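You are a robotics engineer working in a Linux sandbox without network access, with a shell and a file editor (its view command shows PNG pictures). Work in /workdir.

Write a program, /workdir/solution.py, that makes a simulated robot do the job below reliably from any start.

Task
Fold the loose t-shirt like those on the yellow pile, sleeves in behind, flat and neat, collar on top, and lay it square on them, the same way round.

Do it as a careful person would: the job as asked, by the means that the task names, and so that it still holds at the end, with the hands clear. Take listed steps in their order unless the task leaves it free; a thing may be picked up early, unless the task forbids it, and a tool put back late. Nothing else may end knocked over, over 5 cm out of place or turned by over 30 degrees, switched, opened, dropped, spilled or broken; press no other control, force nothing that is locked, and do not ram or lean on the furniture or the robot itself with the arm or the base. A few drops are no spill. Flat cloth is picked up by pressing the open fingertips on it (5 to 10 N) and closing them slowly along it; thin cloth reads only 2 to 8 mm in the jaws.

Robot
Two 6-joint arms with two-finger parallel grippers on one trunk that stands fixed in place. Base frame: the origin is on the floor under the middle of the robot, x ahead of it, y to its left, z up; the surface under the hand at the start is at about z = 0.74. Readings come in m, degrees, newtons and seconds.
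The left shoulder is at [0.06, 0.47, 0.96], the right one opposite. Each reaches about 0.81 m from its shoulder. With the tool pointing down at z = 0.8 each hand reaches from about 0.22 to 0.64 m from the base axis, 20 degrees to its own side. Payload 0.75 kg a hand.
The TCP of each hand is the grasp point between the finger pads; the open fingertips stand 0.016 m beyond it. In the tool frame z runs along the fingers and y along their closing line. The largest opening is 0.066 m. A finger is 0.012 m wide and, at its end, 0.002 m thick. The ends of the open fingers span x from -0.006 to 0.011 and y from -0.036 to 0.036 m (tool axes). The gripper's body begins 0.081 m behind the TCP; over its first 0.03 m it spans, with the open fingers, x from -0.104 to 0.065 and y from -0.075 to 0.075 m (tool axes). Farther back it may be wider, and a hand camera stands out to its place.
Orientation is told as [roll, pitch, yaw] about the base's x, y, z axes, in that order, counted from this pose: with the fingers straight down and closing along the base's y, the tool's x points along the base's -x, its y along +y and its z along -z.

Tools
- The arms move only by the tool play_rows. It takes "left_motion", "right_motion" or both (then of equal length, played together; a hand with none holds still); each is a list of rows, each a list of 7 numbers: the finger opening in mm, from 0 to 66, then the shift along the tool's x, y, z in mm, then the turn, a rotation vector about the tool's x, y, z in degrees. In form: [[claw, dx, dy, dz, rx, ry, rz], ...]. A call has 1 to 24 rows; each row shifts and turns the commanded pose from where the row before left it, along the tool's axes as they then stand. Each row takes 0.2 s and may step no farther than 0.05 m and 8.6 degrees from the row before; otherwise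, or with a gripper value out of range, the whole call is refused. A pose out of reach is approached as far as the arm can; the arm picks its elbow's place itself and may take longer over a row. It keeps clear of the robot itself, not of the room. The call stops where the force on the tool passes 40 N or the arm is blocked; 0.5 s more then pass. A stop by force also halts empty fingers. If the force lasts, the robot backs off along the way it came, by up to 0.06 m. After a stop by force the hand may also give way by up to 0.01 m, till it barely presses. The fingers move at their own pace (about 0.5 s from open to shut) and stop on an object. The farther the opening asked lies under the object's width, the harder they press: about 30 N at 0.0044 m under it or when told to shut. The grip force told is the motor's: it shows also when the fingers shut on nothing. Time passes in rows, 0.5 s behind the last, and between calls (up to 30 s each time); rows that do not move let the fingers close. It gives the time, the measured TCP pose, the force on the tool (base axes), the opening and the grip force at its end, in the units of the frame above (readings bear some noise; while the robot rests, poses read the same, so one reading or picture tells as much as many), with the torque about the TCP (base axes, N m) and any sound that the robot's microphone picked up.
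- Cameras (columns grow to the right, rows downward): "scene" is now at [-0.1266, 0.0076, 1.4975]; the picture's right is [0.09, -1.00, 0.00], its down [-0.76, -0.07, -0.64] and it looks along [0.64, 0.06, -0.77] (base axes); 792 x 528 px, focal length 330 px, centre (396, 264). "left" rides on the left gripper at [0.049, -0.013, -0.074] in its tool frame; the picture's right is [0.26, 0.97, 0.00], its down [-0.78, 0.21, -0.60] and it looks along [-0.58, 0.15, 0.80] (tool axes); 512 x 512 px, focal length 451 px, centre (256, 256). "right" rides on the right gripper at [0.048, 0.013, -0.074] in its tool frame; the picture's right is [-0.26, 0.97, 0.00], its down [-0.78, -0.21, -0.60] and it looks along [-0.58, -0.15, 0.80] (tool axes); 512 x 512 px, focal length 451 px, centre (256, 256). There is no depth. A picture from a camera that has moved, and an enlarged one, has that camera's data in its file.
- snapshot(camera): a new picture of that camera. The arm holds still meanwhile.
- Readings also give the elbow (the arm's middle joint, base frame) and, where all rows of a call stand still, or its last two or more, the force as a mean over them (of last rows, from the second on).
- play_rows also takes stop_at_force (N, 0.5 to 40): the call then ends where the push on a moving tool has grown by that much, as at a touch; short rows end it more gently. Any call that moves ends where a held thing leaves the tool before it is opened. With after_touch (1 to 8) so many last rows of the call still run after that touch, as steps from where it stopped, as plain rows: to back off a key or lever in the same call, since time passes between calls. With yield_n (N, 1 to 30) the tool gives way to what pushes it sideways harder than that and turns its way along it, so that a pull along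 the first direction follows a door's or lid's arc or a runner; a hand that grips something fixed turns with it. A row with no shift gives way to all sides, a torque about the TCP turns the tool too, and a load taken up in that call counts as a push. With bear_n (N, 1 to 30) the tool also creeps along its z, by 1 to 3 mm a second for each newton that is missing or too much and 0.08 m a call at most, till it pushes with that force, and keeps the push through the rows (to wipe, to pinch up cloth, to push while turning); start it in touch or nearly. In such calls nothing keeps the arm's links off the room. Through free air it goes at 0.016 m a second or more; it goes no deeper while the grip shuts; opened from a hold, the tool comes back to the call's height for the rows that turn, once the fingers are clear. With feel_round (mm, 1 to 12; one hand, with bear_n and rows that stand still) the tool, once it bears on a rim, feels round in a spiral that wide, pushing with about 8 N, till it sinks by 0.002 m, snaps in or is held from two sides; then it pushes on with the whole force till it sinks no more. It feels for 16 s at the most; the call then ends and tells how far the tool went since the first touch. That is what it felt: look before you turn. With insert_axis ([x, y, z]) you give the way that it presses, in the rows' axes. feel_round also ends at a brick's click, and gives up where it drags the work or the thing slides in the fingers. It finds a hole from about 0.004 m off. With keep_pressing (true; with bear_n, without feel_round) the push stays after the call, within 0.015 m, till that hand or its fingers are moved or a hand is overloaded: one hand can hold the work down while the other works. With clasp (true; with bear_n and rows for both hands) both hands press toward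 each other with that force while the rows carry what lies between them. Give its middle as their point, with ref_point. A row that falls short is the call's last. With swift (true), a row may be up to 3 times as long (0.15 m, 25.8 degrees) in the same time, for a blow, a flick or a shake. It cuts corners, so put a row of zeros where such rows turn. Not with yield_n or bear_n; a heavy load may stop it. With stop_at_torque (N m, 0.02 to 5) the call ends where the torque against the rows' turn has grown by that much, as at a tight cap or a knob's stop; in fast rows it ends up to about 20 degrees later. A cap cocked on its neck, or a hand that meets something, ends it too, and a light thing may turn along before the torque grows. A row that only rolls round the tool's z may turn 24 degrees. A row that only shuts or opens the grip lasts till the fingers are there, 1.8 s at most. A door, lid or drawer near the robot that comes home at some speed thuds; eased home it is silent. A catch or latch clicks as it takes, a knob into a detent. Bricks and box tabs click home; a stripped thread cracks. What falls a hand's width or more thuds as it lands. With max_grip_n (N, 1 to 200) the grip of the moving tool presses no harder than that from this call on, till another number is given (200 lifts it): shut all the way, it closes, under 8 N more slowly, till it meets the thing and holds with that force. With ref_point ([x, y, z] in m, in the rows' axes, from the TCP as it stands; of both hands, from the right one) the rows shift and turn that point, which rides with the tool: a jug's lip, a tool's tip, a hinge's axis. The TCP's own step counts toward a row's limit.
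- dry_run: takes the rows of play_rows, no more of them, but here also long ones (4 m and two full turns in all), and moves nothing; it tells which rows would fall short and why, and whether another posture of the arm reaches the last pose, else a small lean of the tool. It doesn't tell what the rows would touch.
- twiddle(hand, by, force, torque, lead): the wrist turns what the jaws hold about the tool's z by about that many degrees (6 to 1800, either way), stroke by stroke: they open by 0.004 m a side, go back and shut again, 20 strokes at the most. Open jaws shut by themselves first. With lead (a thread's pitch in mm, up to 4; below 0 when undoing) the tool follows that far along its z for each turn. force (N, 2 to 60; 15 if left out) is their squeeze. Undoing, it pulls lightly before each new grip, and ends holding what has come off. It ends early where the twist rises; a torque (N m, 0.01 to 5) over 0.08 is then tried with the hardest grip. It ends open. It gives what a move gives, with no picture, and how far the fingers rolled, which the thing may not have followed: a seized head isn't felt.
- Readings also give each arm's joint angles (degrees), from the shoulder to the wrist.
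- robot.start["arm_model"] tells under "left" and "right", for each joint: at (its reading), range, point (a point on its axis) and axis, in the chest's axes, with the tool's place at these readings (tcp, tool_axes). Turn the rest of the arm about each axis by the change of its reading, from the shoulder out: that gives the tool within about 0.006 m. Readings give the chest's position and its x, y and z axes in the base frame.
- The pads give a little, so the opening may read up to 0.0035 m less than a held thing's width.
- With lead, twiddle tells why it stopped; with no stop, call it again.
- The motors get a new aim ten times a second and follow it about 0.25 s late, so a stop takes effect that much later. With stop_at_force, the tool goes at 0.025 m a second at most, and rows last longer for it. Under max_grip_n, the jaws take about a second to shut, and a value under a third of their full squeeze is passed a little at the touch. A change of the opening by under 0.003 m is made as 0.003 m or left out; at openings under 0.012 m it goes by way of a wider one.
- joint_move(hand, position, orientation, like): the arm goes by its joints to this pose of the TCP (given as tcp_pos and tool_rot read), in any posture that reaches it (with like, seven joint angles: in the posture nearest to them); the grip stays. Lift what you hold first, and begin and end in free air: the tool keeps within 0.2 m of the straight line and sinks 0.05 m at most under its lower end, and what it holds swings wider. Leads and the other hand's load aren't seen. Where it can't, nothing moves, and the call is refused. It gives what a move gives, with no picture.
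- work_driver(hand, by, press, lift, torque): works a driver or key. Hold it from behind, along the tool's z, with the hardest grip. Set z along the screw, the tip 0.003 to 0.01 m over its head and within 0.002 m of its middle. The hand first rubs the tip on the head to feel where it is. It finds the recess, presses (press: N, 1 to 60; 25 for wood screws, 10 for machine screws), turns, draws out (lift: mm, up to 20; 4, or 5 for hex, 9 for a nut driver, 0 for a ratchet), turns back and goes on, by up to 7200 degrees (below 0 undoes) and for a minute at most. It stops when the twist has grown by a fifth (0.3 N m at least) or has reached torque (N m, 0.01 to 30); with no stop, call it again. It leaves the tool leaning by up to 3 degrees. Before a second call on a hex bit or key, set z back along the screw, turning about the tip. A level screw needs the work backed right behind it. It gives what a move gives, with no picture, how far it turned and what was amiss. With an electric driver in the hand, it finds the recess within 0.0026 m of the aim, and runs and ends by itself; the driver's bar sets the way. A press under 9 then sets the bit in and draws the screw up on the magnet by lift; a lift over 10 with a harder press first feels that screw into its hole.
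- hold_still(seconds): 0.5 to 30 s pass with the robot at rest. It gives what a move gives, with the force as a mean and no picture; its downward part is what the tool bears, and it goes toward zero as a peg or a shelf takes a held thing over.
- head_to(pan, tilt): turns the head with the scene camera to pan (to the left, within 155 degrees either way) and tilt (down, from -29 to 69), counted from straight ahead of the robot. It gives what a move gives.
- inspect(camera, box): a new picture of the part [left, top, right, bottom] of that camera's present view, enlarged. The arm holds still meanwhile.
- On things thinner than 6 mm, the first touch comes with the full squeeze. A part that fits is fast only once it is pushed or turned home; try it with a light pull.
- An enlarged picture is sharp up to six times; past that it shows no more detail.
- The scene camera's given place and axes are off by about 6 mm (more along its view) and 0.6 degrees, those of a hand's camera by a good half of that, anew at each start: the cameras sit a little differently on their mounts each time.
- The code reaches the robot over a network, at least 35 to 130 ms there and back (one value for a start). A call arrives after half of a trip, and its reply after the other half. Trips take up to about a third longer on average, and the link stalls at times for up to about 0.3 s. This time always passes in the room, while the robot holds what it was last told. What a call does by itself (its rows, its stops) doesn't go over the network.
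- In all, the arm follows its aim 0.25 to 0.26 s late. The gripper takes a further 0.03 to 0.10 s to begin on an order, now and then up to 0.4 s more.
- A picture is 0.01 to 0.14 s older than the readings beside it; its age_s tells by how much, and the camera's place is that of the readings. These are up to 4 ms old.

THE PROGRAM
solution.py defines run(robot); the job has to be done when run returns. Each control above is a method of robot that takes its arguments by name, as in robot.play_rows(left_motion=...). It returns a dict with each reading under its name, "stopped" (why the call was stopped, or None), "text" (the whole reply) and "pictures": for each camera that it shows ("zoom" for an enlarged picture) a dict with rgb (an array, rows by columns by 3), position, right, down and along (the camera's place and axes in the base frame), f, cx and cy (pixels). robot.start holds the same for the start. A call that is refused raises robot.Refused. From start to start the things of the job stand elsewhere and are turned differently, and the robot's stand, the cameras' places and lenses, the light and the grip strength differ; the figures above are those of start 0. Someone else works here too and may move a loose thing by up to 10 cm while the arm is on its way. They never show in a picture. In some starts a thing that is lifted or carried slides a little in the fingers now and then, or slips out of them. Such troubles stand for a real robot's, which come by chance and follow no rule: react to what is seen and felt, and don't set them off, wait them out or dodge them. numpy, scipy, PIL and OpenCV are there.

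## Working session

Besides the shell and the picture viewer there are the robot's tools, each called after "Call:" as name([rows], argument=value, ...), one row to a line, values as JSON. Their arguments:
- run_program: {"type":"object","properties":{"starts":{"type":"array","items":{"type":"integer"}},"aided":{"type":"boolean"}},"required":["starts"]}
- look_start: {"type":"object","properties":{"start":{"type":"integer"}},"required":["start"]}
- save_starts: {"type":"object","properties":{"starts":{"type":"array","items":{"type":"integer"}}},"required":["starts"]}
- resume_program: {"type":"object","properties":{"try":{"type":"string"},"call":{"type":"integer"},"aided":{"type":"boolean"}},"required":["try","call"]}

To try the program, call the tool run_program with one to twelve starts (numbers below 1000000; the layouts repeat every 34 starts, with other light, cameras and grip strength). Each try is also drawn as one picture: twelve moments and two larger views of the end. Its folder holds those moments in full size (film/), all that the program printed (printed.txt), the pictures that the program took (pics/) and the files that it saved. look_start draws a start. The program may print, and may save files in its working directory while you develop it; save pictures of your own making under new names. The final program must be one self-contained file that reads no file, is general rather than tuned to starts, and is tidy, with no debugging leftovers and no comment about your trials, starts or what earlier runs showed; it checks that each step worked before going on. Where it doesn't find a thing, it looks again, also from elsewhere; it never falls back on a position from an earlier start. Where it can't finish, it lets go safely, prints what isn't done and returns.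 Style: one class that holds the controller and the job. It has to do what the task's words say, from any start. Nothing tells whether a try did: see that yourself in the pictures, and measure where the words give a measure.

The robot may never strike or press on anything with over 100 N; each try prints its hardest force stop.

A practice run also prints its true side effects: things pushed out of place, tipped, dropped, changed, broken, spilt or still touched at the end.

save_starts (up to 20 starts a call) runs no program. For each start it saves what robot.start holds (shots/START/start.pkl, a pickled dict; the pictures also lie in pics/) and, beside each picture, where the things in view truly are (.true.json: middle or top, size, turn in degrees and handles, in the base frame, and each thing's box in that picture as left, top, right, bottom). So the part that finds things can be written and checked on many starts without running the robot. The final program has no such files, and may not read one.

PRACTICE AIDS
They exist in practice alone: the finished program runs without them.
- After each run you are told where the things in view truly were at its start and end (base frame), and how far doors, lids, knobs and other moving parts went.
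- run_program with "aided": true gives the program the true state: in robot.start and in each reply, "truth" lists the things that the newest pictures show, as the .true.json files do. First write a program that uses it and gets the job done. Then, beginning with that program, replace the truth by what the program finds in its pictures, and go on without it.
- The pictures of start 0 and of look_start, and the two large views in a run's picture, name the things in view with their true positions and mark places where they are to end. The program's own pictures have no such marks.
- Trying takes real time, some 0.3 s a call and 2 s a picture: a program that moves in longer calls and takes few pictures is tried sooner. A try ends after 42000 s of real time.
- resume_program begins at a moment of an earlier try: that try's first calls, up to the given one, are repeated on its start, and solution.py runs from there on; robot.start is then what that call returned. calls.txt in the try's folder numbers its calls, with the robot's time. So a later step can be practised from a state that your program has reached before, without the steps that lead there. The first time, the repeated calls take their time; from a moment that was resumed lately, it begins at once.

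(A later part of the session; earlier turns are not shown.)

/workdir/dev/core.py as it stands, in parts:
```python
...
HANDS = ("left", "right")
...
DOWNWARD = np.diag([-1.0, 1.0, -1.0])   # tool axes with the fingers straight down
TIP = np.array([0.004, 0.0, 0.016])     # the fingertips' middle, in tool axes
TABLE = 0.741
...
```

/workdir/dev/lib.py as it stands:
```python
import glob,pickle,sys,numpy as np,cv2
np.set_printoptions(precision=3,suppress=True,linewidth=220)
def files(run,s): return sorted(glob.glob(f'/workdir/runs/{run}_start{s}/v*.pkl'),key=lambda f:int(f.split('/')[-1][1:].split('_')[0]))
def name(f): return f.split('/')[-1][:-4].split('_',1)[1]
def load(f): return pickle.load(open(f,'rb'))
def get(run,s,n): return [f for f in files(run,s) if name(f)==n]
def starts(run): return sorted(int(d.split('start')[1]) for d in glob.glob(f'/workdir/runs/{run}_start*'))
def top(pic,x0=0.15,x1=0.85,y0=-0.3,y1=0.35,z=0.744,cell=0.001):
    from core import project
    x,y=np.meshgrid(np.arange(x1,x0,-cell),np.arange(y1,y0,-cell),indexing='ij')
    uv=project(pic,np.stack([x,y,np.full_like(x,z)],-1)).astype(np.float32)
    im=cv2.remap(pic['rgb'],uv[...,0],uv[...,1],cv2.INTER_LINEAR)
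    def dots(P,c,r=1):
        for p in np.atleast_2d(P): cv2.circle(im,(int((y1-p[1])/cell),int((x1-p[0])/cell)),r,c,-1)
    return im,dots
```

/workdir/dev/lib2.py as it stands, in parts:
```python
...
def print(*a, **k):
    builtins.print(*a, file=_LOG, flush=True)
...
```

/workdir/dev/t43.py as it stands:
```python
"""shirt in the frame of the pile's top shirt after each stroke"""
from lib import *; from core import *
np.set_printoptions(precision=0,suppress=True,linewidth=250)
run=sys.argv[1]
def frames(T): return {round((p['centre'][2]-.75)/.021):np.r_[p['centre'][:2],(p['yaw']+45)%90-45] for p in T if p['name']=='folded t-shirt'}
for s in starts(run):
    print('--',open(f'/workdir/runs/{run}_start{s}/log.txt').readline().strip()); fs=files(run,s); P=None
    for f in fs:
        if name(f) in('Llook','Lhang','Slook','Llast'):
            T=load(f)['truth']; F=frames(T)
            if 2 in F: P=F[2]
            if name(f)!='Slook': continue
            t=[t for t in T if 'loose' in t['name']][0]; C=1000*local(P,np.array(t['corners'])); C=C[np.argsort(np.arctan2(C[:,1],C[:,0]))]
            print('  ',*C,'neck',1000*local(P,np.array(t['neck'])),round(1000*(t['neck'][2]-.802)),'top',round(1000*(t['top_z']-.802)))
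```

View /workdir/view/a.png

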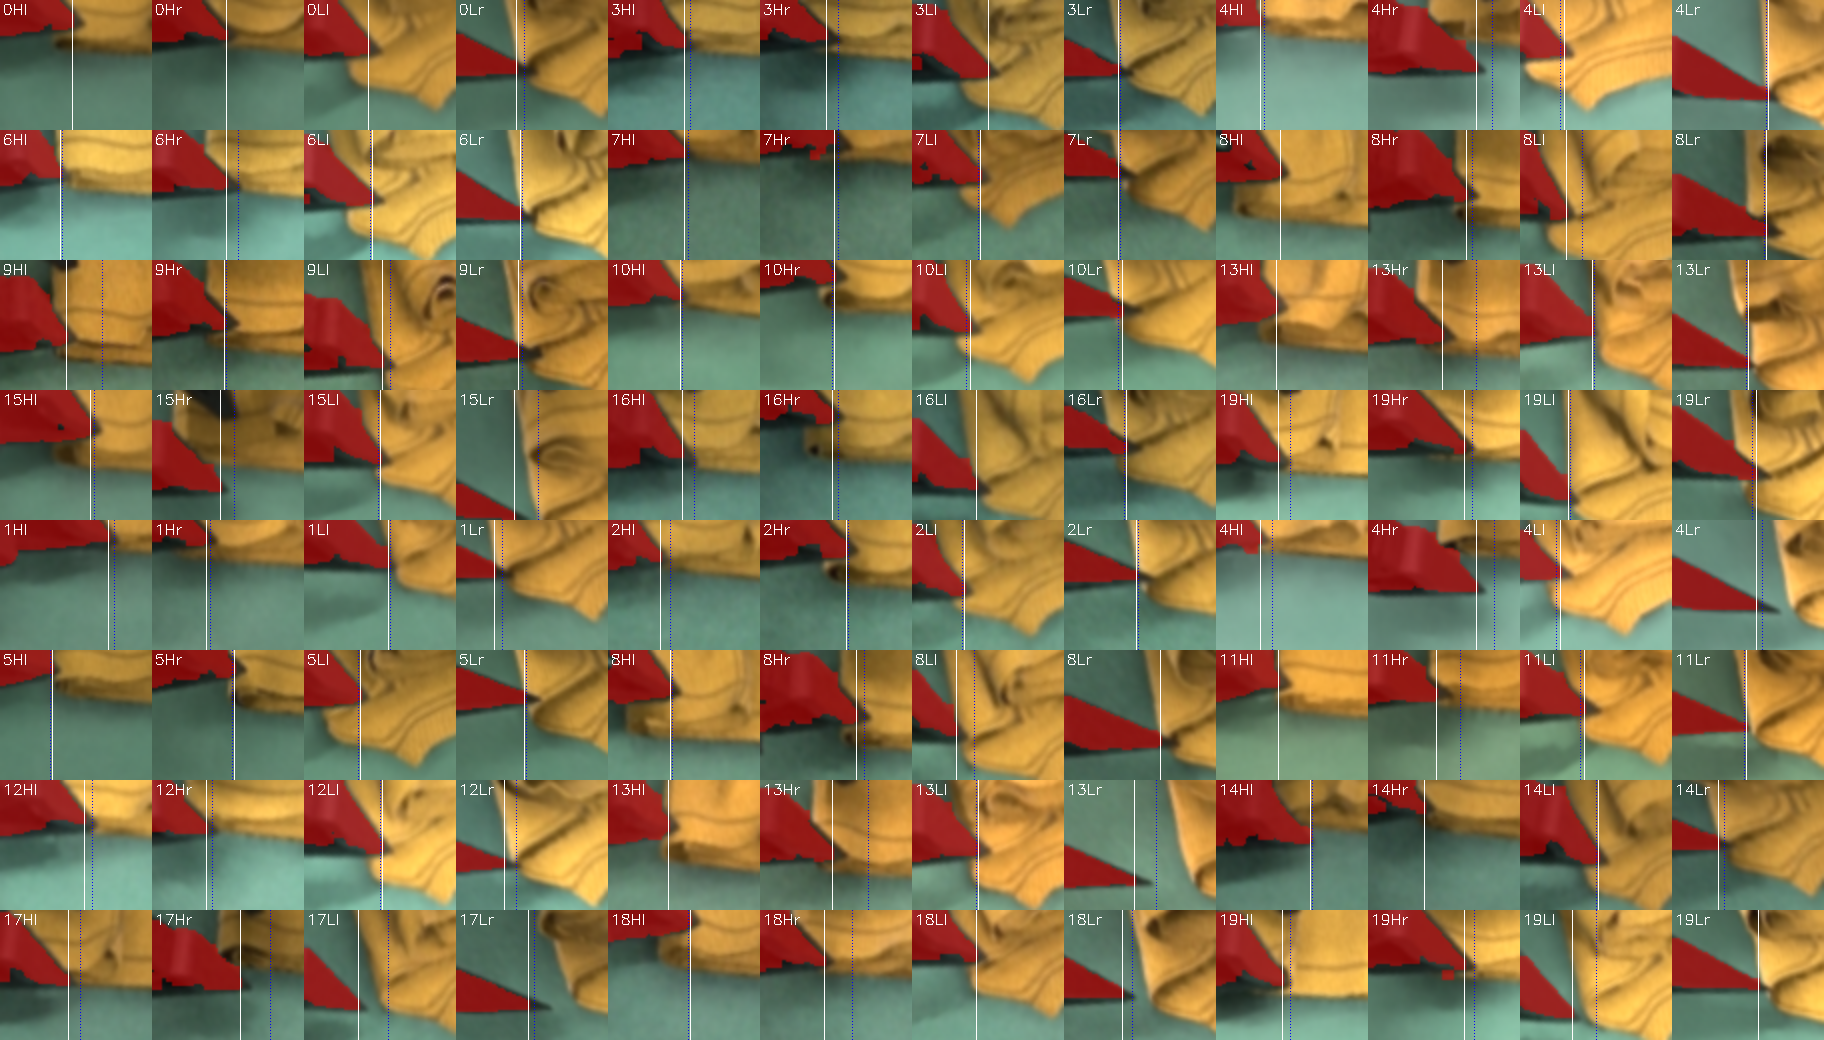

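```bash
cd /workdir/dev; cat > t47.py <<'E'
from lib import *
from core import *
import re
def pose(r,h):
    ax=Rotation.from_euler('xyz',r[h+'_tool_rot'],degrees=True).as_matrix()@DOWNWARD
    return r[h+'_tcp_pos']+ax@TIP,ax
for s in starts('017'):
    out=f'{s:2d} '
    for st in 'ABHL':
        f=get('017',s,st+'pinched_left')[-1]; g=get('017',s,st+'pinched_right')[-1]
        out+=f" {st}: {1000*(pose(load(f)['read'],'left')[0][2]-TABLE):4.0f} {1000*(pose(load(g)['read'],'right')[0][2]-TABLE):4.0f}"
    log=open(f'/workdir/runs/017_start{s}/log.txt').read()
    out+='  top '+' '.join(f'{1000*float(x):.0f}' for x in re.findall(r'^top (\S+)',log,re.M)[:2])
    out+='  size '+re.findall(r'^pile \[.*?\] \[(.*?)\]',log,re.M)[0].split()[-1]
    out+='  '+' '.join(re.findall(r'^STROKE s (\S{4,5})',log,re.M))
    r=load(get('017',s,'Llast')[-1])['read']
    out+=f"  last z {1000*(pose(r,'left')[0][2]-TABLE):.0f} {1000*(pose(r,'right')[0][2]-TABLE):.0f}"
    print(out)
E
python3 t47.py; python3 t43.py 017 | sed 's/\. */ /g; s/  */ /g' | cut -c1-200
```

```text
 1  A:    1    1 B:    4    1 H:    5    7 L:   10    9  top 55  size 0.061  0.022 0.016  last z 94 97
 2  A:    1   -0 B:    1   -1 H:    7    4 L:    9    8  top 55  size 0.063  0.016 0.01  last z 95 98
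 4  A:    0    3 B:   -1    3 H:    7   12 L:    7   17  top 54 70  size 0.061  0.01 0.004  last z 96 97
 5  A:   -0   -1 B:   -3   -1 H:    4    4 L:    2    7  top 55  size 0.063  0.022 0.016  last z 97 100
 8  A:   -0    0 B:    1    1 H:    0    7 L:    3   11  top 55  size 0.062  0.016 0.01  last z 96 98
11  A:   -0    1 B:   -1    2 H:    6   12 L:    6   16  top 55  size 0.062  0.01 0.004  last z 98 94
12  A:   -1    1 B:    3    2 H:    5   10 L:    8   14  top 54  size 0.061  0.022 0.016  last z 95 97
13  A:   -1    1 B:   -5    1 H:    3    4 L:   -0    7  top 55  size 0.062  0.01 0.004  last z 95 98
14  A:    0   -0 B:    6   -0 H:    9    8 L:   15   12  top 55  size 0.062  0.016 0.01  last z 96 98
17  A:    3    2 B:    9    3 H:    8   12 L:   14   17  top 53 53  size 0.06  0.01 0.004  last z 96 89
18  A:    1    2 B:   -2    2 H:    3   10 L:    4   12  top 54  size 0.06  0.022 0.016  last z 97 96
19  A:    2    1 B:    9    1 H:    8    4 L:   18    6  top 55  size 0.063  0.016 0.01  last z 98 96
-- start 1 [('s', 0 022), ('s', 0 016)]
 [-109 -88 ] [ 79 -96 ] [92 79 ] [-109 89 ] neck [85 -9 ] 8 top 42
 [-109 -87 ] [ 86 -99 ] [91 82 ] [-107 90 ] neck [87 -7 ] 8 top 36
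 [-107 -87 ] [ 89 -101 ] [92 85 ] [-103 92 ] neck [96 -8 ] 4 top 34
-- start 2 [('s', 0 016), ('s', 0 01), ('p', 0 008)]
 [-107 -86 ] [ 90 -94 ] [99 81 ] [-102 90 ] neck [97 5 ] 11 top 35
 [-107 -86 ] [ 90 -95 ] [87 96 ] [-102 91 ] neck [100 4 ] 7 top 32
 [-102 -87 ] [102 -89 ] [95 93 ] [-100 90 ] neck [106 7 ] 2 top 29
 [-103 -87 ] [102 -88 ] [95 94 ] [-100 90 ] neck [106 7 ] 2 top 30
-- start 4 [('s', 0 01), ('s', 0 004)]
 [-113 -79 ] [ 83 -90 ] [88 86 ] [-112 88 ] neck [85 -1 ] 8 top 36
 [-52 -94 ] [137 -73 ] [120 76 ] [-61 68 ] neck [116 -2 ] -23 top 65
 [ 69 -118 ] [242 -44 ] [182 93 ] [24 41 ] neck [200 17 ] -24 top 68
-- start 5 [('s', 0 022), ('s', 0 016), ('p', 0 008)]
 [-105 -82 ] [ 63 -105 ] [92 62 ] [-104 92 ] neck [ 74 -10 ] 13 top 41
 [-105 -82 ] [ 63 -106 ] [92 62 ] [-104 92 ] neck [ 74 -10 ] 13 top 41
 [-105 -82 ] [ 63 -106 ] [92 62 ] [-104 92 ] neck [ 74 -11 ] 12 top 40
 [-108 -79 ] [ 63 -106 ] [74 86 ] [-105 92 ] neck [ 74 -11 ] 12 top 40
-- start 8 [('s', 0 016), ('s', 0 01)]
 [-117 -73 ] [ 57 -99 ] [89 93 ] [-107 104 ] neck [ 81 -12 ] 10 top 39
 [-104 -37 ] [ 64 -107 ] [114 82 ] [-55 128 ] neck [ 93 -25 ] 4 top 53
 [-94 -29 ] [ 82 -105 ] [123 74 ] [-34 135 ] neck [ 97 -29 ] 2 top 54
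-- start 11 [('s', 0 01), ('s', 0 004), ('p', 0 008)]
 [-120 -71 ] [ 66 -90 ] [83 94 ] [-114 94 ] neck [83 -6 ] 7 top 36
 [-77 -64 ] [101 -98 ] [129 72 ] [-67 108 ] neck [120 -17 ] -14 top 55
 [-74 -65 ] [111 -95 ] [129 75 ] [-66 107 ] neck [122 -12 ] -19 top 55
 [-74 -65 ] [111 -95 ] [129 75 ] [-66 107 ] neck [122 -12 ] -19 top 55
-- start 12 [('s', 0 022), ('s', 0 016)]
 [-106 -94 ] [ 97 -94 ] [92 80 ] [-109 81 ] neck [97 -4 ] 7 top 42
 [-105 -91 ] [ 91 -103 ] [99 77 ] [-101 85 ] neck [103 -9 ] 3 top 33
 [-105 -91 ] [ 91 -104 ] [101 79 ] [-101 85 ] neck [104 -10 ] 2 top 29
-- start 13 [('s', 0 01), ('s', 0 004), ('p', 0 008)]
 [-98 -80 ] [ 54 -94 ] [76 92 ] [-122 99 ] neck [ 68 -13 ] 2 top 45
 [-74 -60 ] [ 64 -104 ] [95 86 ] [-78 124 ] neck [ 92 -17 ] 5 top 50
 [-80 -30 ] [ 68 -104 ] [103 82 ] [-69 127 ] neck [ 96 -17 ] 5 top 52
 [-80 -30 ] [ 68 -104 ] [103 82 ] [-69 127 ] neck [ 96 -17 ] 5 top 52
-- start 14 [('s', 0 016), ('s', 0 01), ('p', 0 008)]
 [ -97 -103 ] [ 96 -82 ] [90 78 ] [-109 70 ] neck [87 12 ] 13 top 38
 [ -96 -101 ] [ 98 -85 ] [86 92 ] [-103 74 ] neck [97 6 ] 11 top 33
 [-82 -80 ] [109 -99 ] [135 66 ] [-58 93 ] neck [121 -8 ] -10 top 45
 [-86 -81 ] [109 -99 ] [135 67 ] [-59 93 ] neck [121 -8 ] -10 top 32
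-- start 17 [('s', 0 01), ('s', 0 004)]
 [-117 -91 ] [ 81 -97 ] [81 84 ] [-113 86 ] neck [87 4 ] 6 top 41
 [-42 -61 ] [ 144 -109 ] [186 69 ] [ 11 116 ] neck [177 -13 ] 3 top 34
 [ 75 -82 ] [247 -98 ] [259 84 ] [87 95 ] neck [265 0 ] 3 top 48
-- start 18 [('s', 0 022), ('s', 0 016), ('p', 0 008)]
 [-111 -90 ] [ 82 -78 ] [100 90 ] [-107 87 ] neck [82 -3 ] 7 top 44
 [-107 -88 ] [ 92 -85 ] [100 89 ] [-101 90 ] neck [86 -4 ] 6 top 38
 [-104 -89 ] [ 97 -87 ] [100 89 ] [-99 89 ] neck [87 -3 ] 6 top 39
 [-106 -89 ] [ 97 -87 ] [100 89 ] [-103 87 ] neck [87 -3 ] 6 top 38
-- start 19 [('s', 0 016), ('s', 0 01)]
 [-114 -74 ] [ 79 -103 ] [ 93 103 ] [-101 102 ] neck [91 7 ] 9 top 42
 [-104 -84 ] [ 80 -106 ] [ 93 103 ] [-100 102 ] neck [93 6 ] 9 top 39
 [-85 -87 ] [114 -89 ] [103 91 ] [-82 92 ] neck [115 10 ] 0 top 54
```

```bash
cd /workdir/dev; cat t34.py | head -40; python3 rows.py 017 430 5,8,11,13,12,18 Lpinched_right:-1 Llast:-1@0.41,0.19,0.82,0.16 Slook:0@0.41,0.19,0.82,0.16 6
```

```text
"""final shirt in the frame of the pile's top shirt; slip of that shirt on the one below"""
from lib import *; from core import *
np.set_printoptions(precision=0,suppress=True,linewidth=250)
run=sys.argv[1]
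def frames(T): return {round((p['centre'][2]-.75)/.021):np.r_[p['centre'][:2],(p['yaw']+45)%90-45] for p in T if p['name']=='folded t-shirt'}
for s in starts(run):
    if not get(run,s,'Clook'): continue
    F=[frames(load(f)['truth']) for f in files(run,s) if name(f) in ('Alook','Blook','Hlook','Llook')]; F0=[f for f in F if 2 in f and 1 in f]
    for f in get(run,s,'Plook')[::-1]:
        T=load(f)['truth']; P=frames(T); t=[t for t in T if 'loose' in t['name']]
        if 2 in P and 1 in P and t: break
    t=t[0]; C=1000*local(P[2],np.array(t['corners'])); C=C[np.argsort(np.arctan2(C[:,1],C[:,0]))]
    rel=lambda P: np.r_[1000*local(P[1],P[2]),P[2][2]-P[1][2]]
    print(s,'corners',*C,'neck',1000*local(P[2],np.array(t['neck'])),round(1000*(t['neck'][2]-.802)),'hem',*1000*local(P[2],np.array(t['own_corners'][:2])),'top',round(1000*(t['top_z']-.802)),'slip',rel(P)-(rel(F0[0]) if F0 else 0))
```

View /workdir/view/a.png

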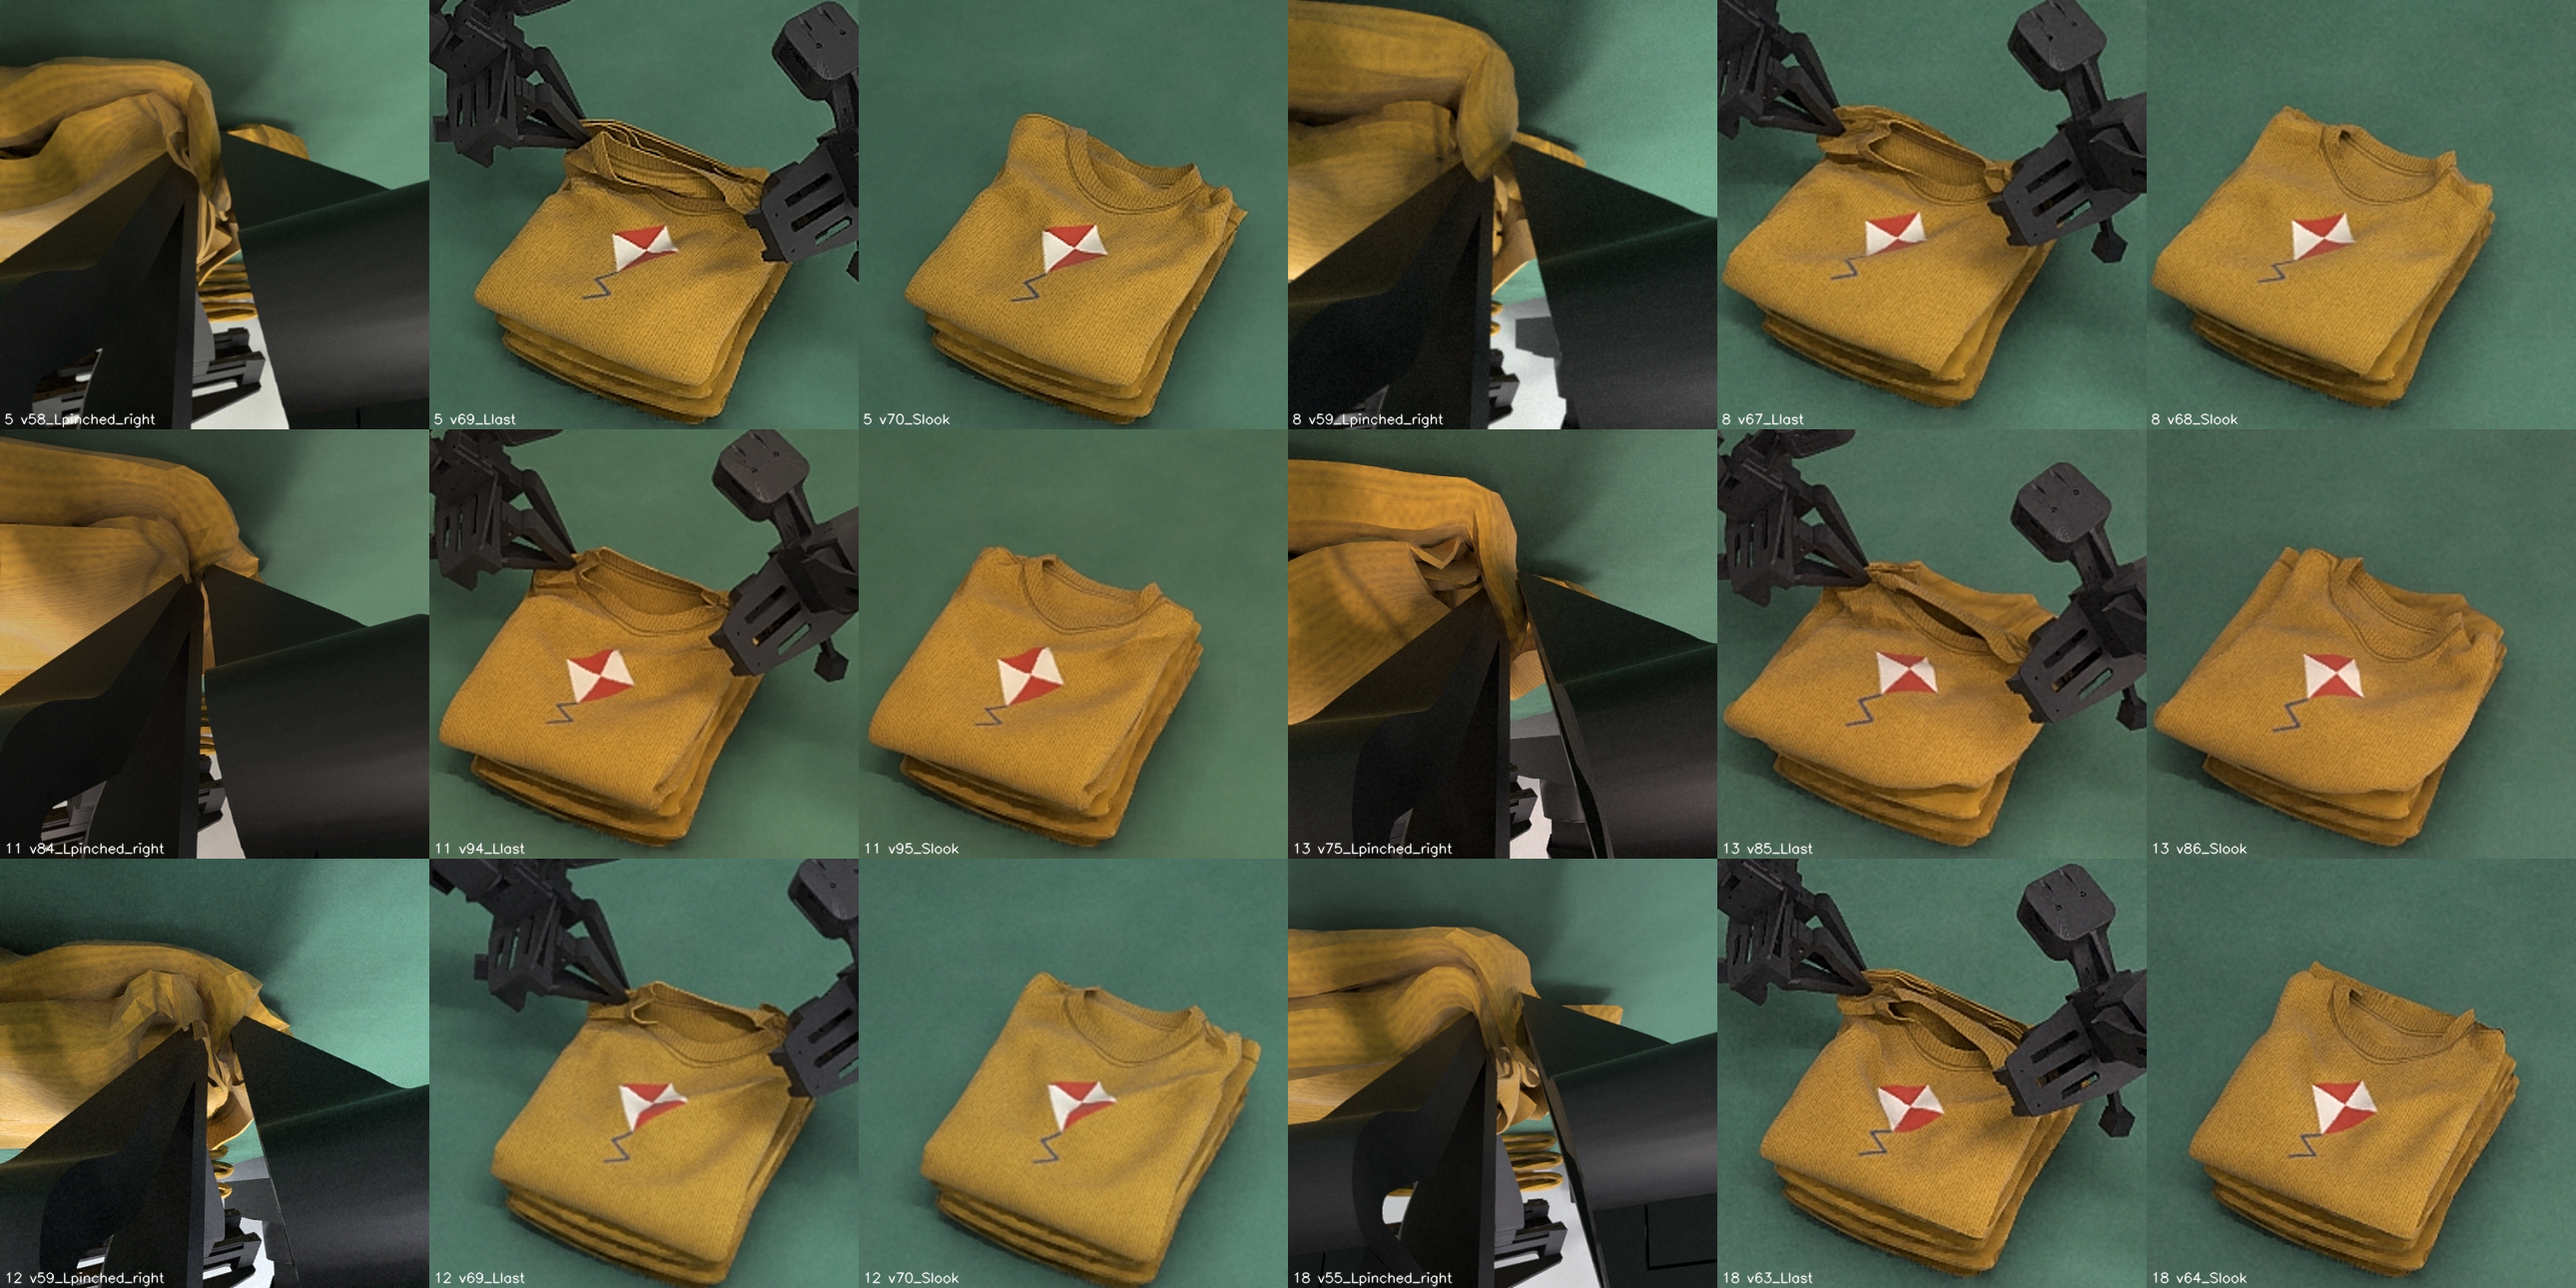

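```bash
cd /workdir/dev; python3 - <<'E'
from lib import *
for s in (12,18,8):
    T=load(get('017',s,'Slook')[0])['truth']
    for t in T:
        if 'shirt' in t['name']: print(s,{k:v for k,v in t.items() if k!='box'})
E
cat t40.py; python3 t40.py 017 12,8,5 Llook:-1:-.008 Slook:0:.014
```

```text
12 {'name': 'loose t-shirt', 'centre': [0.385, 0.172, 0.814], 'corners': [[0.276, 0.101, 0.806], [0.476, 0.069, 0.809], [0.498, 0.242, 0.811], [0.3, 0.274, 0.805]], 'top_z': 0.844, 'own_corners': [[0.48, 0.176, 0.812], [0.478, 0.113, 0.816], [0.419, 0.214, 0.815], [0.415, 0.114, 0.814]], 'lies_open': 0.26, 'neck': [0.49, 0.158, 0.809]}
12 {'name': 'folded t-shirt', 'centre': [0.395, 0.177, 0.792], 'size': [0.189, 0.229, 0.021], 'yaw': -99.0, 'tilt': 0, 'foot_top_z': [0.782, 0.802]}
12 {'name': 'folded t-shirt', 'centre': [0.397, 0.164, 0.771], 'size': [0.189, 0.229, 0.021], 'yaw': -98.0, 'tilt': 0, 'foot_top_z': [0.758, 0.783]}
18 {'name': 'loose t-shirt', 'centre': [0.392, 0.198, 0.815], 'corners': [[0.281, 0.125, 0.819], [0.474, 0.106, 0.827], [0.518, 0.269, 0.806], [0.313, 0.299, 0.809]], 'top_z': 0.846, 'own_corners': [[0.5, 0.208, 0.812], [0.48, 0.144, 0.814], [0.41, 0.24, 0.816], [0.421, 0.148, 0.814]], 'lies_open': 0.26, 'neck': [0.485, 0.18, 0.809]}
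18 {'name': 'folded t-shirt', 'centre': [0.405, 0.196, 0.792], 'size': [0.189, 0.229, 0.021], 'yaw': -99.0, 'tilt': 0, 'foot_top_z': [0.782, 0.802]}
18 {'name': 'folded t-shirt', 'centre': [0.407, 0.182, 0.771], 'size': [0.189, 0.229, 0.021], 'yaw': -98.0, 'tilt': 0, 'foot_top_z': [0.758, 0.783]}
18 {'name': 'folded t-shirt', 'centre': [0.413, 0.187, 0.75], 'size': [0.189, 0.229, 0.021], 'yaw': -101.0, 'tilt': 0, 'foot_top_z': [0.738, 0.762]}
8 {'name': 'loose t-shirt', 'centre': [0.397, 0.204, 0.815], 'corners': [[0.29, 0.14, 0.81], [0.459, 0.09, 0.83], [0.517, 0.276, 0.809], [0.325, 0.314, 0.805]], 'top_z': 0.841, 'own_corners': [[0.499, 0.21, 0.812], [0.476, 0.133, 0.817], [0.428, 0.234, 0.816], [0.44, 0.149, 0.811]], 'lies_open': 0.27, 'neck': [0.495, 0.173, 0.812]}
8 {'name': 'folded t-shirt', 'centre': [0.416, 0.196, 0.792], 'size': [0.189, 0.229, 0.021], 'yaw': -98.0, 'tilt': 0, 'foot_top_z': [0.782, 0.802]}
8 {'name': 'folded t-shirt', 'centre': [0.418, 0.184, 0.771], 'size': [0.189, 0.229, 0.021], 'yaw': -97.0, 'tilt': 0, 'foot_top_z': [0.758, 0.783]}
8 {'name': 'folded t-shirt', 'centre': [0.424, 0.187, 0.75], 'size': [0.189, 0.229, 0.021], 'yaw': -99.0, 'tilt': 0, 'foot_top_z': [0.738, 0.762]}
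from t37 import *
def rect2(pic,fr,z,c=.0008):
    u,v=np.meshgrid(np.arange(.15,-.15,-c),np.arange(.15,-.15,-c),indexing='ij'); P=np.stack([u,v],-1)@spin(fr[2]).T+fr[:2]
    uv=project(pic,np.dstack([P,np.full_like(u,z)])).astype(np.float32); im=bright(cv2.remap(pic['rgb'],uv[...,0],uv[...,1],cv2.INTER_LINEAR)).copy()
    f=lambda a:int((.15-a)/c)
    cv2.rectangle(im,(f(.0945),f(.1145)),(f(-.0945),f(-.1145)),(0,0,255),1); return im
if __name__=='__main__':
  run=sys.argv[1]; ims=[];names=[]
  for s in map(int,sys.argv[2].split(',')):
    fr,size=pileframe(run,s); top=TABLE+size[2]
    for a in sys.argv[3:]:
        n,i,z=a.split(':')
        try: ims.append(rect2(load(get(run,s,n)[int(i)])['pic'],fr,top+float(z)))
        except IndexError: ims.append(np.zeros((9,9,3),np.uint8))
        names.append(f'{s} {n}{i}')
  sheet(ims,names,4,375,'a.png')
```

View /workdir/view/a.png

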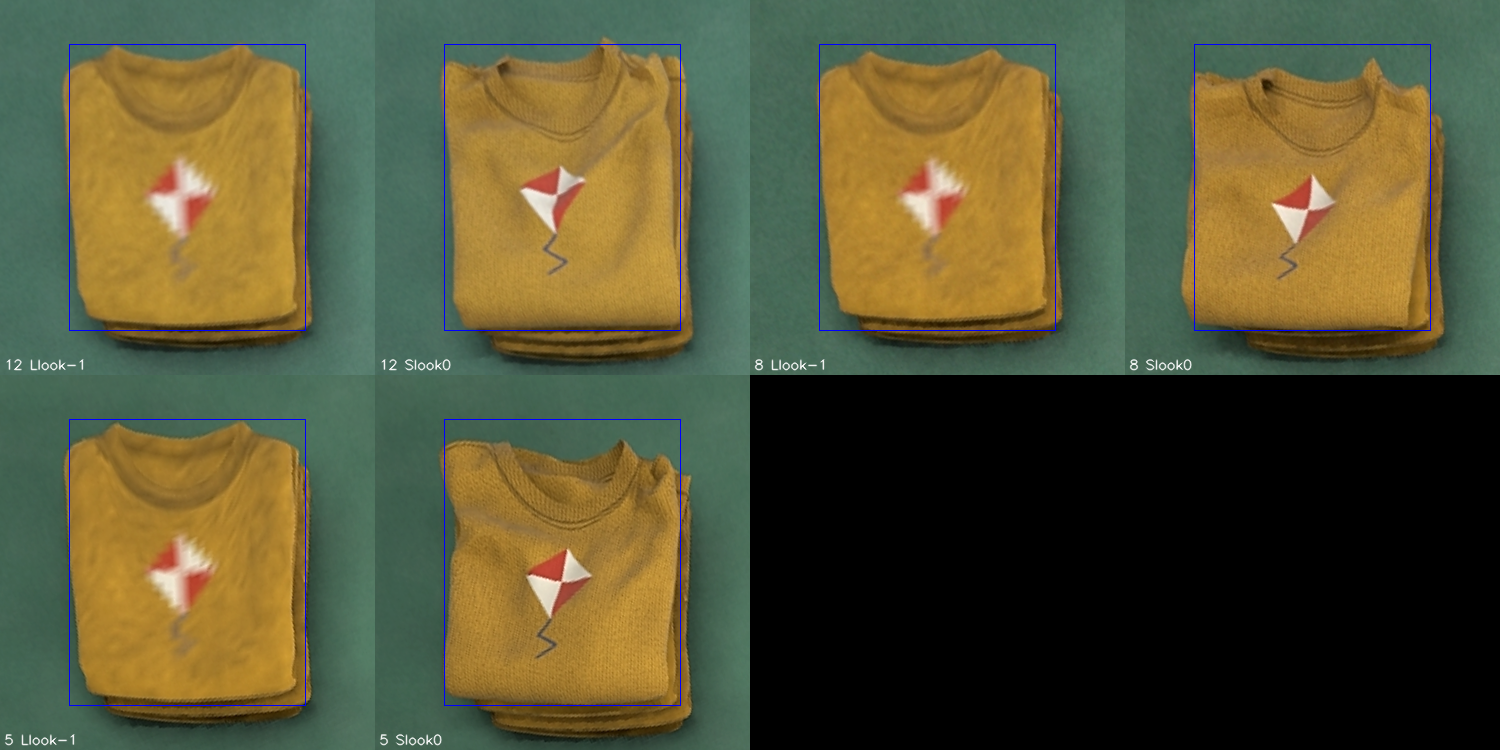

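```bash
cd /workdir/dev; cat t41.py; python3 t41.py 017 | sed 's/\. */ /g; s/  */ /g' | cut -c1-200; cat t35.py;  python3 t35.py 017 | sed 's/\. */ /g; s/  */ /g' | cut -c1-200; grep -h "^length" ../runs/017_start*/log.txt | awk '{print $NF}' | cut -c1-5 | tr '\n' ' '
```

```text
"""hem's lateral offset after the half fold, and what the head camera shows of the tips"""
from show import *; from lib import *; from core import *
np.set_printoptions(precision=0,suppress=True,linewidth=250)
def pose(r,h):
    ax=Rotation.from_euler("xyz",r[h+"_tool_rot"],degrees=True).as_matrix()@DOWNWARD
    return r[h+'_tcp_pos']+ax@TIP,ax
ims=[];names=[]
for run in sys.argv[1:]:
  for s in starts(run):
    fs=files(run,s); k=fs.index(get(run,s,'Hpinched_left')[-1]); d0=load([f for f in fs[:k] if name(f)=='Hlook'][-1]); c,yaw=fit_corners(d0['outline'] if 0 else outlines(d0['pic'])[0],0); fr=np.r_[c.mean(0),yaw]
    o=[run,s]
    for n,i in (('Hhover',-1),('Hheld',-1)):
        d=load(get(run,s,n)[i]); P=[pose(d['read'],h) for h in HANDS]; e=[find_tips(d['pic'],*p) for p in P]
        T=[local(fr,p[0]+(0 if x is None else x-.003)*unit(p[1][:,2]*[1,1,0]))[1] for p,x in zip(P,e)]
        o+=['|',*[None if x is None else round(1000*x) for x in e],'read',1000*np.array([local(fr,p[0])[1] for p in P]),'seen',1000*np.array(T)]
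    u,v=local(fr,border(load([f for f in fs[k:] if name(f)=='Hheld'][0])['pic'],TABLE+.004)).T; end=u[(abs(v)<.07)&(u<.24)].max()
    aside=np.mean([np.median(v[(abs(q*v-.09)<.04)&(abs(end-u-.07)<.035)]) for q in (1,-1)])
    t0=[t for t in d0['truth'] if 'loose' in t['name']][0]; C0=local(fr,np.array(t0['corners'])); C0=C0[np.argsort(C0[:,0])]
    h0=local(fr,np.array(t0['own_corners'][:2]))[:,1].mean()-C0[:2,1].mean(); n0=local(fr,np.array(t0['neck']))[1]-C0[2:,1].mean()
    d=load(get(run,s,'Hlook')[-1]); t=[t for t in d['truth'] if 'loose' in t['name']][0]
    off=(local(fr,np.array(t['own_corners'][:2]))[:,1].mean()-h0)-(local(fr,np.array(t['neck']))[1]-n0)
    o+=['aside',round(1000*aside),'seen off',round(1000*(np.mean(T)-aside)),'TRUE off',round(1000*off)]; print(*o)
    if run==sys.argv[-1]:
        for n in ('Hheld','Hlook'):
            p=load(get(run,s,n)[-1])['pic']; im,dots=top(p,.38,.68,-.15,.15,.755); ims.append(bright(im)); names.append(f'{s} {round(1000*off)}')
sheet(ims,names,6,260,'a.png')
017 1 | 17 -11 read [ 81 -46 ] seen [ 67 -60 ] | 14 -11 read [ 72 -53 ] seen [ 61 -67 ] aside -5 seen off 2 TRUE off -4
017 2 | -9 4 read [ 55 -72 ] seen [ 67 -71 ] | -14 7 read [ 44 -67 ] seen [ 61 -63 ] aside -6 seen off 5 TRUE off -5
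017 4 | -12 23 read [ 47 -75 ] seen [ 62 -55 ] | -17 14 read [ 51 -77 ] seen [ 71 -66 ] aside 5 seen off -2 TRUE off 5
017 5 | -15 0 read [ 64 -75 ] seen [ 82 -78 ] | -14 -1 read [ 44 -60 ] seen [ 61 -64 ] aside -1 seen off 0 TRUE off -1
017 8 | -8 12 read [ 50 -82 ] seen [ 61 -73 ] | -13 10 read [ 43 -80 ] seen [ 59 -73 ] aside -9 seen off 2 TRUE off 8
017 11 | 0 7 read [ 80 -60 ] seen [ 83 -56 ] | 0 1 read [ 54 -66 ] seen [ 57 -68 ] aside -5 seen off -1 TRUE off -6
017 12 | 6 -10 read [ 70 -61 ] seen [ 67 -74 ] | 4 -7 read [ 62 -52 ] seen [ 61 -62 ] aside -3 seen off 2 TRUE off 4
017 13 | -1 25 read [ 79 -70 ] seen [ 83 -48 ] | -11 1 read [ 62 -80 ] seen [ 76 -82 ] aside 4 seen off -8 TRUE off 2
017 14 | 8 -12 read [ 67 -61 ] seen [ 62 -76 ] | 5 -12 read [ 62 -55 ] seen [ 60 -70 ] aside -7 seen off 2 TRUE off 4
017 17 | 0 19 read [ 49 -80 ] seen [ 52 -64 ] | -9 14 read [ 55 -83 ] seen [ 67 -72 ] aside -4 seen off 2 TRUE off 7
017 18 | 0 6 read [ 70 -57 ] seen [ 73 -54 ] | -2 -10 read [ 67 -61 ] seen [ 72 -74 ] aside 5 seen off -6 TRUE off -2
017 19 | -3 13 read [ 47 -70 ] seen [ 53 -60 ] | -11 8 read [ 52 -74 ] seen [ 66 -69 ] aside -4 seen off 2 TRUE off -1
"""lengths from the fold: neck, end corners, hem's own corners; width of the open end"""
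from lib import *; from core import *
np.set_printoptions(precision=0,suppress=True,linewidth=250)
def pose(r,h):
    ax=Rotation.from_euler("xyz",r[h+"_tool_rot"],degrees=True).as_matrix()@DOWNWARD
    return r[h+'_tcp_pos']+ax@TIP,ax
run=sys.argv[1]
for s in starts(run):
    o=[s]; fs=files(run,s); first=get(run,s,'Labove_left')
    if not first: continue
    pre=[f for f in fs[:fs.index(first[0])] if name(f)=='Llook'][-1]
    for n,f in (('pre',[pre]),('hang',get(run,s,'Lhang')[-1:]),('last',get(run,s,'Llast')),('end',get(run,s,'Clook'))):
        if not f: continue
        d=load(f[0]); t=[t for t in d['truth'] if 'loose' in t['name']][0]; C=np.array(t['corners']); N=np.array(t['neck']); H=np.array(t['own_corners'][:2])
        C=C[np.argsort(-np.linalg.norm(C-N,axis=1))]; F=C[:2].mean(0); ax=unit(C[2:].mean(0)-F); E=C[2:][np.argsort(-C[2:,1])]
        T=np.array([pose(d['read'],h)[0] for h in HANDS])
        if n=='hang': o+=['| hang',1000*(T[:,2]-C[:2][np.argsort(-C[:2,1]),2])]; continue
        o+=['|',n,'neck',round(1000*(N-F)@ax),'end',1000*(E-F)@ax,'hem',1000*(H-F)@ax,'w',round(1000*np.linalg.norm(E[0]-E[1]))]
        if n=='last': o+=['tips',round(1000*np.linalg.norm(T[0]-T[1])),'h',1000*(T[:,2]-.802)]
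    print(*o)
1 | pre neck 222 end [214 214 ] hem [190 183 ] w 183 | hang [125 159 ] | last neck 172 end [165 156 ] hem [168 164 ] w 176 tips 146 h [33 36 ] | end neck 202 end [192 199 ] hem [184 181 ] w 187
2 | pre neck 221 end [211 212 ] hem [191 185 ] w 187 | hang [159 183 ] | last neck 164 end [156 181 ] hem [167 181 ] w 176 tips 141 h [34 37 ] | end neck 208 end [197 203 ] hem [189 191 ] w 182
4 | pre neck 222 end [215 219 ] hem [187 196 ] w 170 | hang [143 153 ] | last neck 164 end [158 169 ] hem [166 170 ] w 182 tips 126 h [35 36 ] | end neck 167 end [173 182 ] hem [135 148 ] w 150
5 | pre neck 218 end [208 211 ] hem [184 179 ] w 182 | hang [129 129 ] | last neck 136 end [132 147 ] hem [135 149 ] w 180 tips 134 h [36 39 ] | end neck 182 end [172 180 ] hem [183 182 ] w 193
8 | pre neck 222 end [210 212 ] hem [187 185 ] w 190 | hang [154 151 ] | last neck 155 end [143 161 ] hem [163 171 ] w 180 tips 156 h [35 37 ] | end neck 180 end [165 195 ] hem [167 170 ] w 183
11 | pre neck 219 end [209 214 ] hem [182 190 ] w 179 | hang [157 120 ] | last neck 175 end [161 176 ] hem [170 175 ] w 183 tips 129 h [37 33 ] | end neck 197 end [189 198 ] hem [159 159 ] w 171
12 | pre neck 222 end [213 212 ] hem [188 187 ] w 177 | hang [174 159 ] | last neck 173 end [162 178 ] hem [174 187 ] w 177 tips 141 h [34 36 ] | end neck 207 end [199 199 ] hem [189 200 ] w 183
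13 | pre neck 218 end [212 214 ] hem [185 179 ] w 173 | hang [144 149 ] | last neck 125 end [116 154 ] hem [141 -31 ] w 182 tips 132 h [34 37 ] | end neck 183 end [155 188 ] hem [158 -24 ] w 189
14 | pre neck 214 end [210 206 ] hem [186 180 ] w 172 | hang [152 151 ] | last neck 155 end [162 145 ] hem [159 165 ] w 178 tips 134 h [35 37 ] | end neck 195 end [201 192 ] hem [176 176 ] w 169
17 | pre neck 221 end [212 211 ] hem [194 191 ] w 180 | hang [137 152 ] | last neck 144 end [147 161 ] hem [163 169 ] w 185 tips 154 h [35 28 ] | end neck 184 end [172 174 ] hem [156 173 ] w 182
18 | pre neck 218 end [208 209 ] hem [188 185 ] w 181 | hang [149 147 ] | last neck 140 end [158 145 ] hem [158 153 ] w 178 tips 137 h [36 35 ] | end neck 191 end [206 201 ] hem [198 193 ] w 176
19 | pre neck 220 end [212 212 ] hem [188 185 ] w 180 | hang [161 140 ] | last neck 169 end [172 158 ] hem [174 159 ] w 197 tips 151 h [37 35 ] | end neck 200 end [186 201 ] hem [167 168 ] w 183
0.238 0.237 0.234 0.237 0.236 0.235 0.239 0.239 0.237 0.236 0.234 0.231 0.235 0.239 0.236 0.233 0.230 0.242 0.236 0.230 0.241 0.238 0.232 0.234 0.237 0.230 0.230 0.230 
```

```bash
cd /workdir/dev; python3 rows.py 017 330 1,2,4,5,8,11,12,13,14,17,18,19 Llook:-1@0.41,-0.125,0.76,0.15 6
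```

```text
(no output)
```

View /workdir/view/a.png

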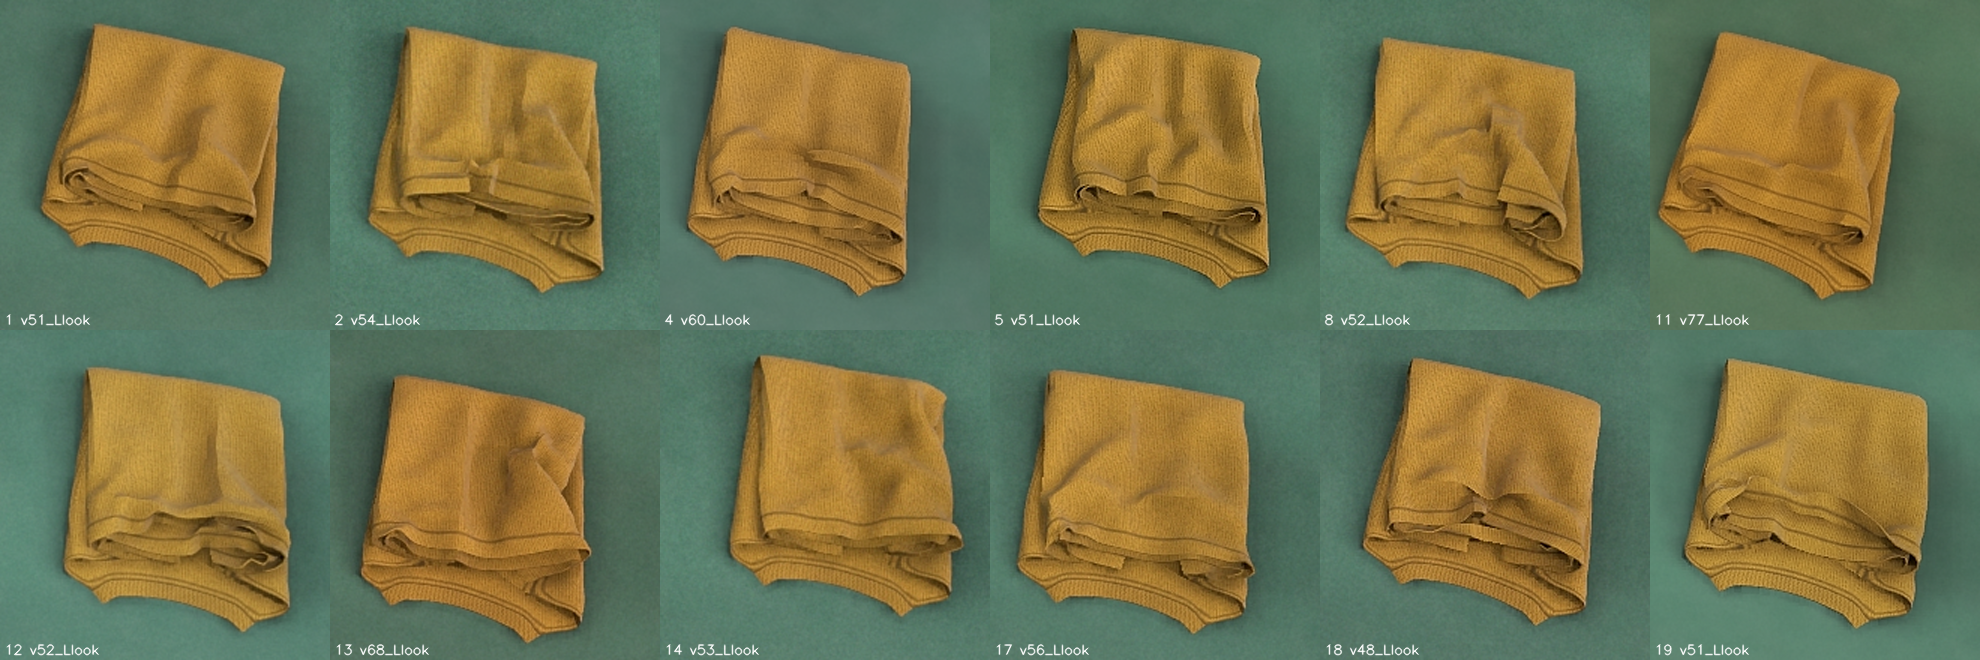

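```bash
cd /workdir/dev; python3 - <<'E'
from lib import *
from core import *
for run in ('016','017'):
  for s in starts(run):
    r=load(get(run,s,'Lpinched_right')[-1])['read']; h=load(get(run,s,'Lhang')[0]); r2=h['read']
    t=[t for t in h['truth'] if 'loose' in t['name']][0]
    print(run,s,[round(1000*r[k+'_finger_gap'],1) for k in HANDS],[round(1000*r2[k+'_finger_gap'],1) for k in HANDS],'hem z',[round(1000*(c[2]-TABLE)) for c in t['own_corners'][:2]], 'corners',[round(1000*(c[2]-TABLE)) for c in t['corners']])
E
python3 rows.py 017 380 13,5,8,12 Lheld:0@0.38,-0.12,0.80,0.17 Lhang:0@0.36,-0.1,0.92,0.2 Lhang:1@0.28,0.22,0.88,0.2 Llifted_right:0 4
```

```text
016 0 [5.3, 8.4] [5.3, 5.6] hem z [256, 264] corners [185, 257, 184, 96]
016 3 [6.7, 8.7] [6.7, 7.8] hem z [263, 268] corners [152, 117, 109, 187]
016 4 [6.0, 3.5] [5.6, 3.2] hem z [246, 251] corners [107, 262, 244, 96]
016 6 [6.4, 6.2] [6.2, 5.9] hem z [263, 259] corners [135, 245, 88, 225]
016 7 [8.8, 6.2] [8.3, 6.0] hem z [265, 273] corners [125, 271, 95, 218]
016 8 [4.6, 8.0] [4.4, 7.0] hem z [271, 273] corners [257, 254, 103, 117]
016 9 [8.6, 7.8] [5.7, 7.0] hem z [266, 267] corners [110, 106, 124, 253]
016 10 [7.7, 8.3] [7.3, 7.8] hem z [259, 274] corners [241, 133, 112, 119]
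016 13 [6.5, 7.6] [6.5, 6.8] hem z [282, 265] corners [163, 133, 218, 255]
016 15 [6.5, 8.7] [6.2, 8.1] hem z [261, 266] corners [159, 244, 82, 213]
016 16 [6.6, 6.6] [6.4, 6.2] hem z [249, 269] corners [193, 116, 155, 174]
016 19 [4.1, 4.8] [4.1, 4.3] hem z [250, 266] corners [193, 86, 145, 241]
017 1 [7.3, 6.7] [7.0, 6.2] hem z [254, 262] corners [167, 153, 103, 220]
017 2 [8.0, 8.3] [7.5, 7.0] hem z [260, 270] corners [178, 130, 86, 96]
017 4 [8.1, 6.0] [7.5, 5.7] hem z [258, 262] corners [232, 94, 89, 247]
017 5 [4.9, 6.8] [4.7, 6.7] hem z [278, 283] corners [257, 281, 107, 114]
017 8 [7.2, 5.9] [6.3, 5.1] hem z [264, 265] corners [115, 262, 74, 253]
017 11 [6.9, 2.7] [6.9, 2.7] hem z [261, 258] corners [140, 237, 98, 139]
017 12 [7.1, 7.4] [6.9, 6.9] hem z [255, 271] corners [241, 260, 83, 91]
017 13 [7.6, 4.3] [7.6, 4.0] hem z [272, 92] corners [128, 252, 90, 122]
017 14 [5.8, 8.2] [5.5, 7.7] hem z [262, 277] corners [235, 134, 113, 96]
017 17 [4.7, 6.8] [4.3, 6.5] hem z [257, 266] corners [113, 206, 106, 244]
017 18 [5.6, 8.1] [5.5, 7.8] hem z [269, 273] corners [235, 104, 98, 253]
017 19 [7.9, 8.6] [7.2, 5.3] hem z [247, 266] corners [167, 129, 114, 214]
```

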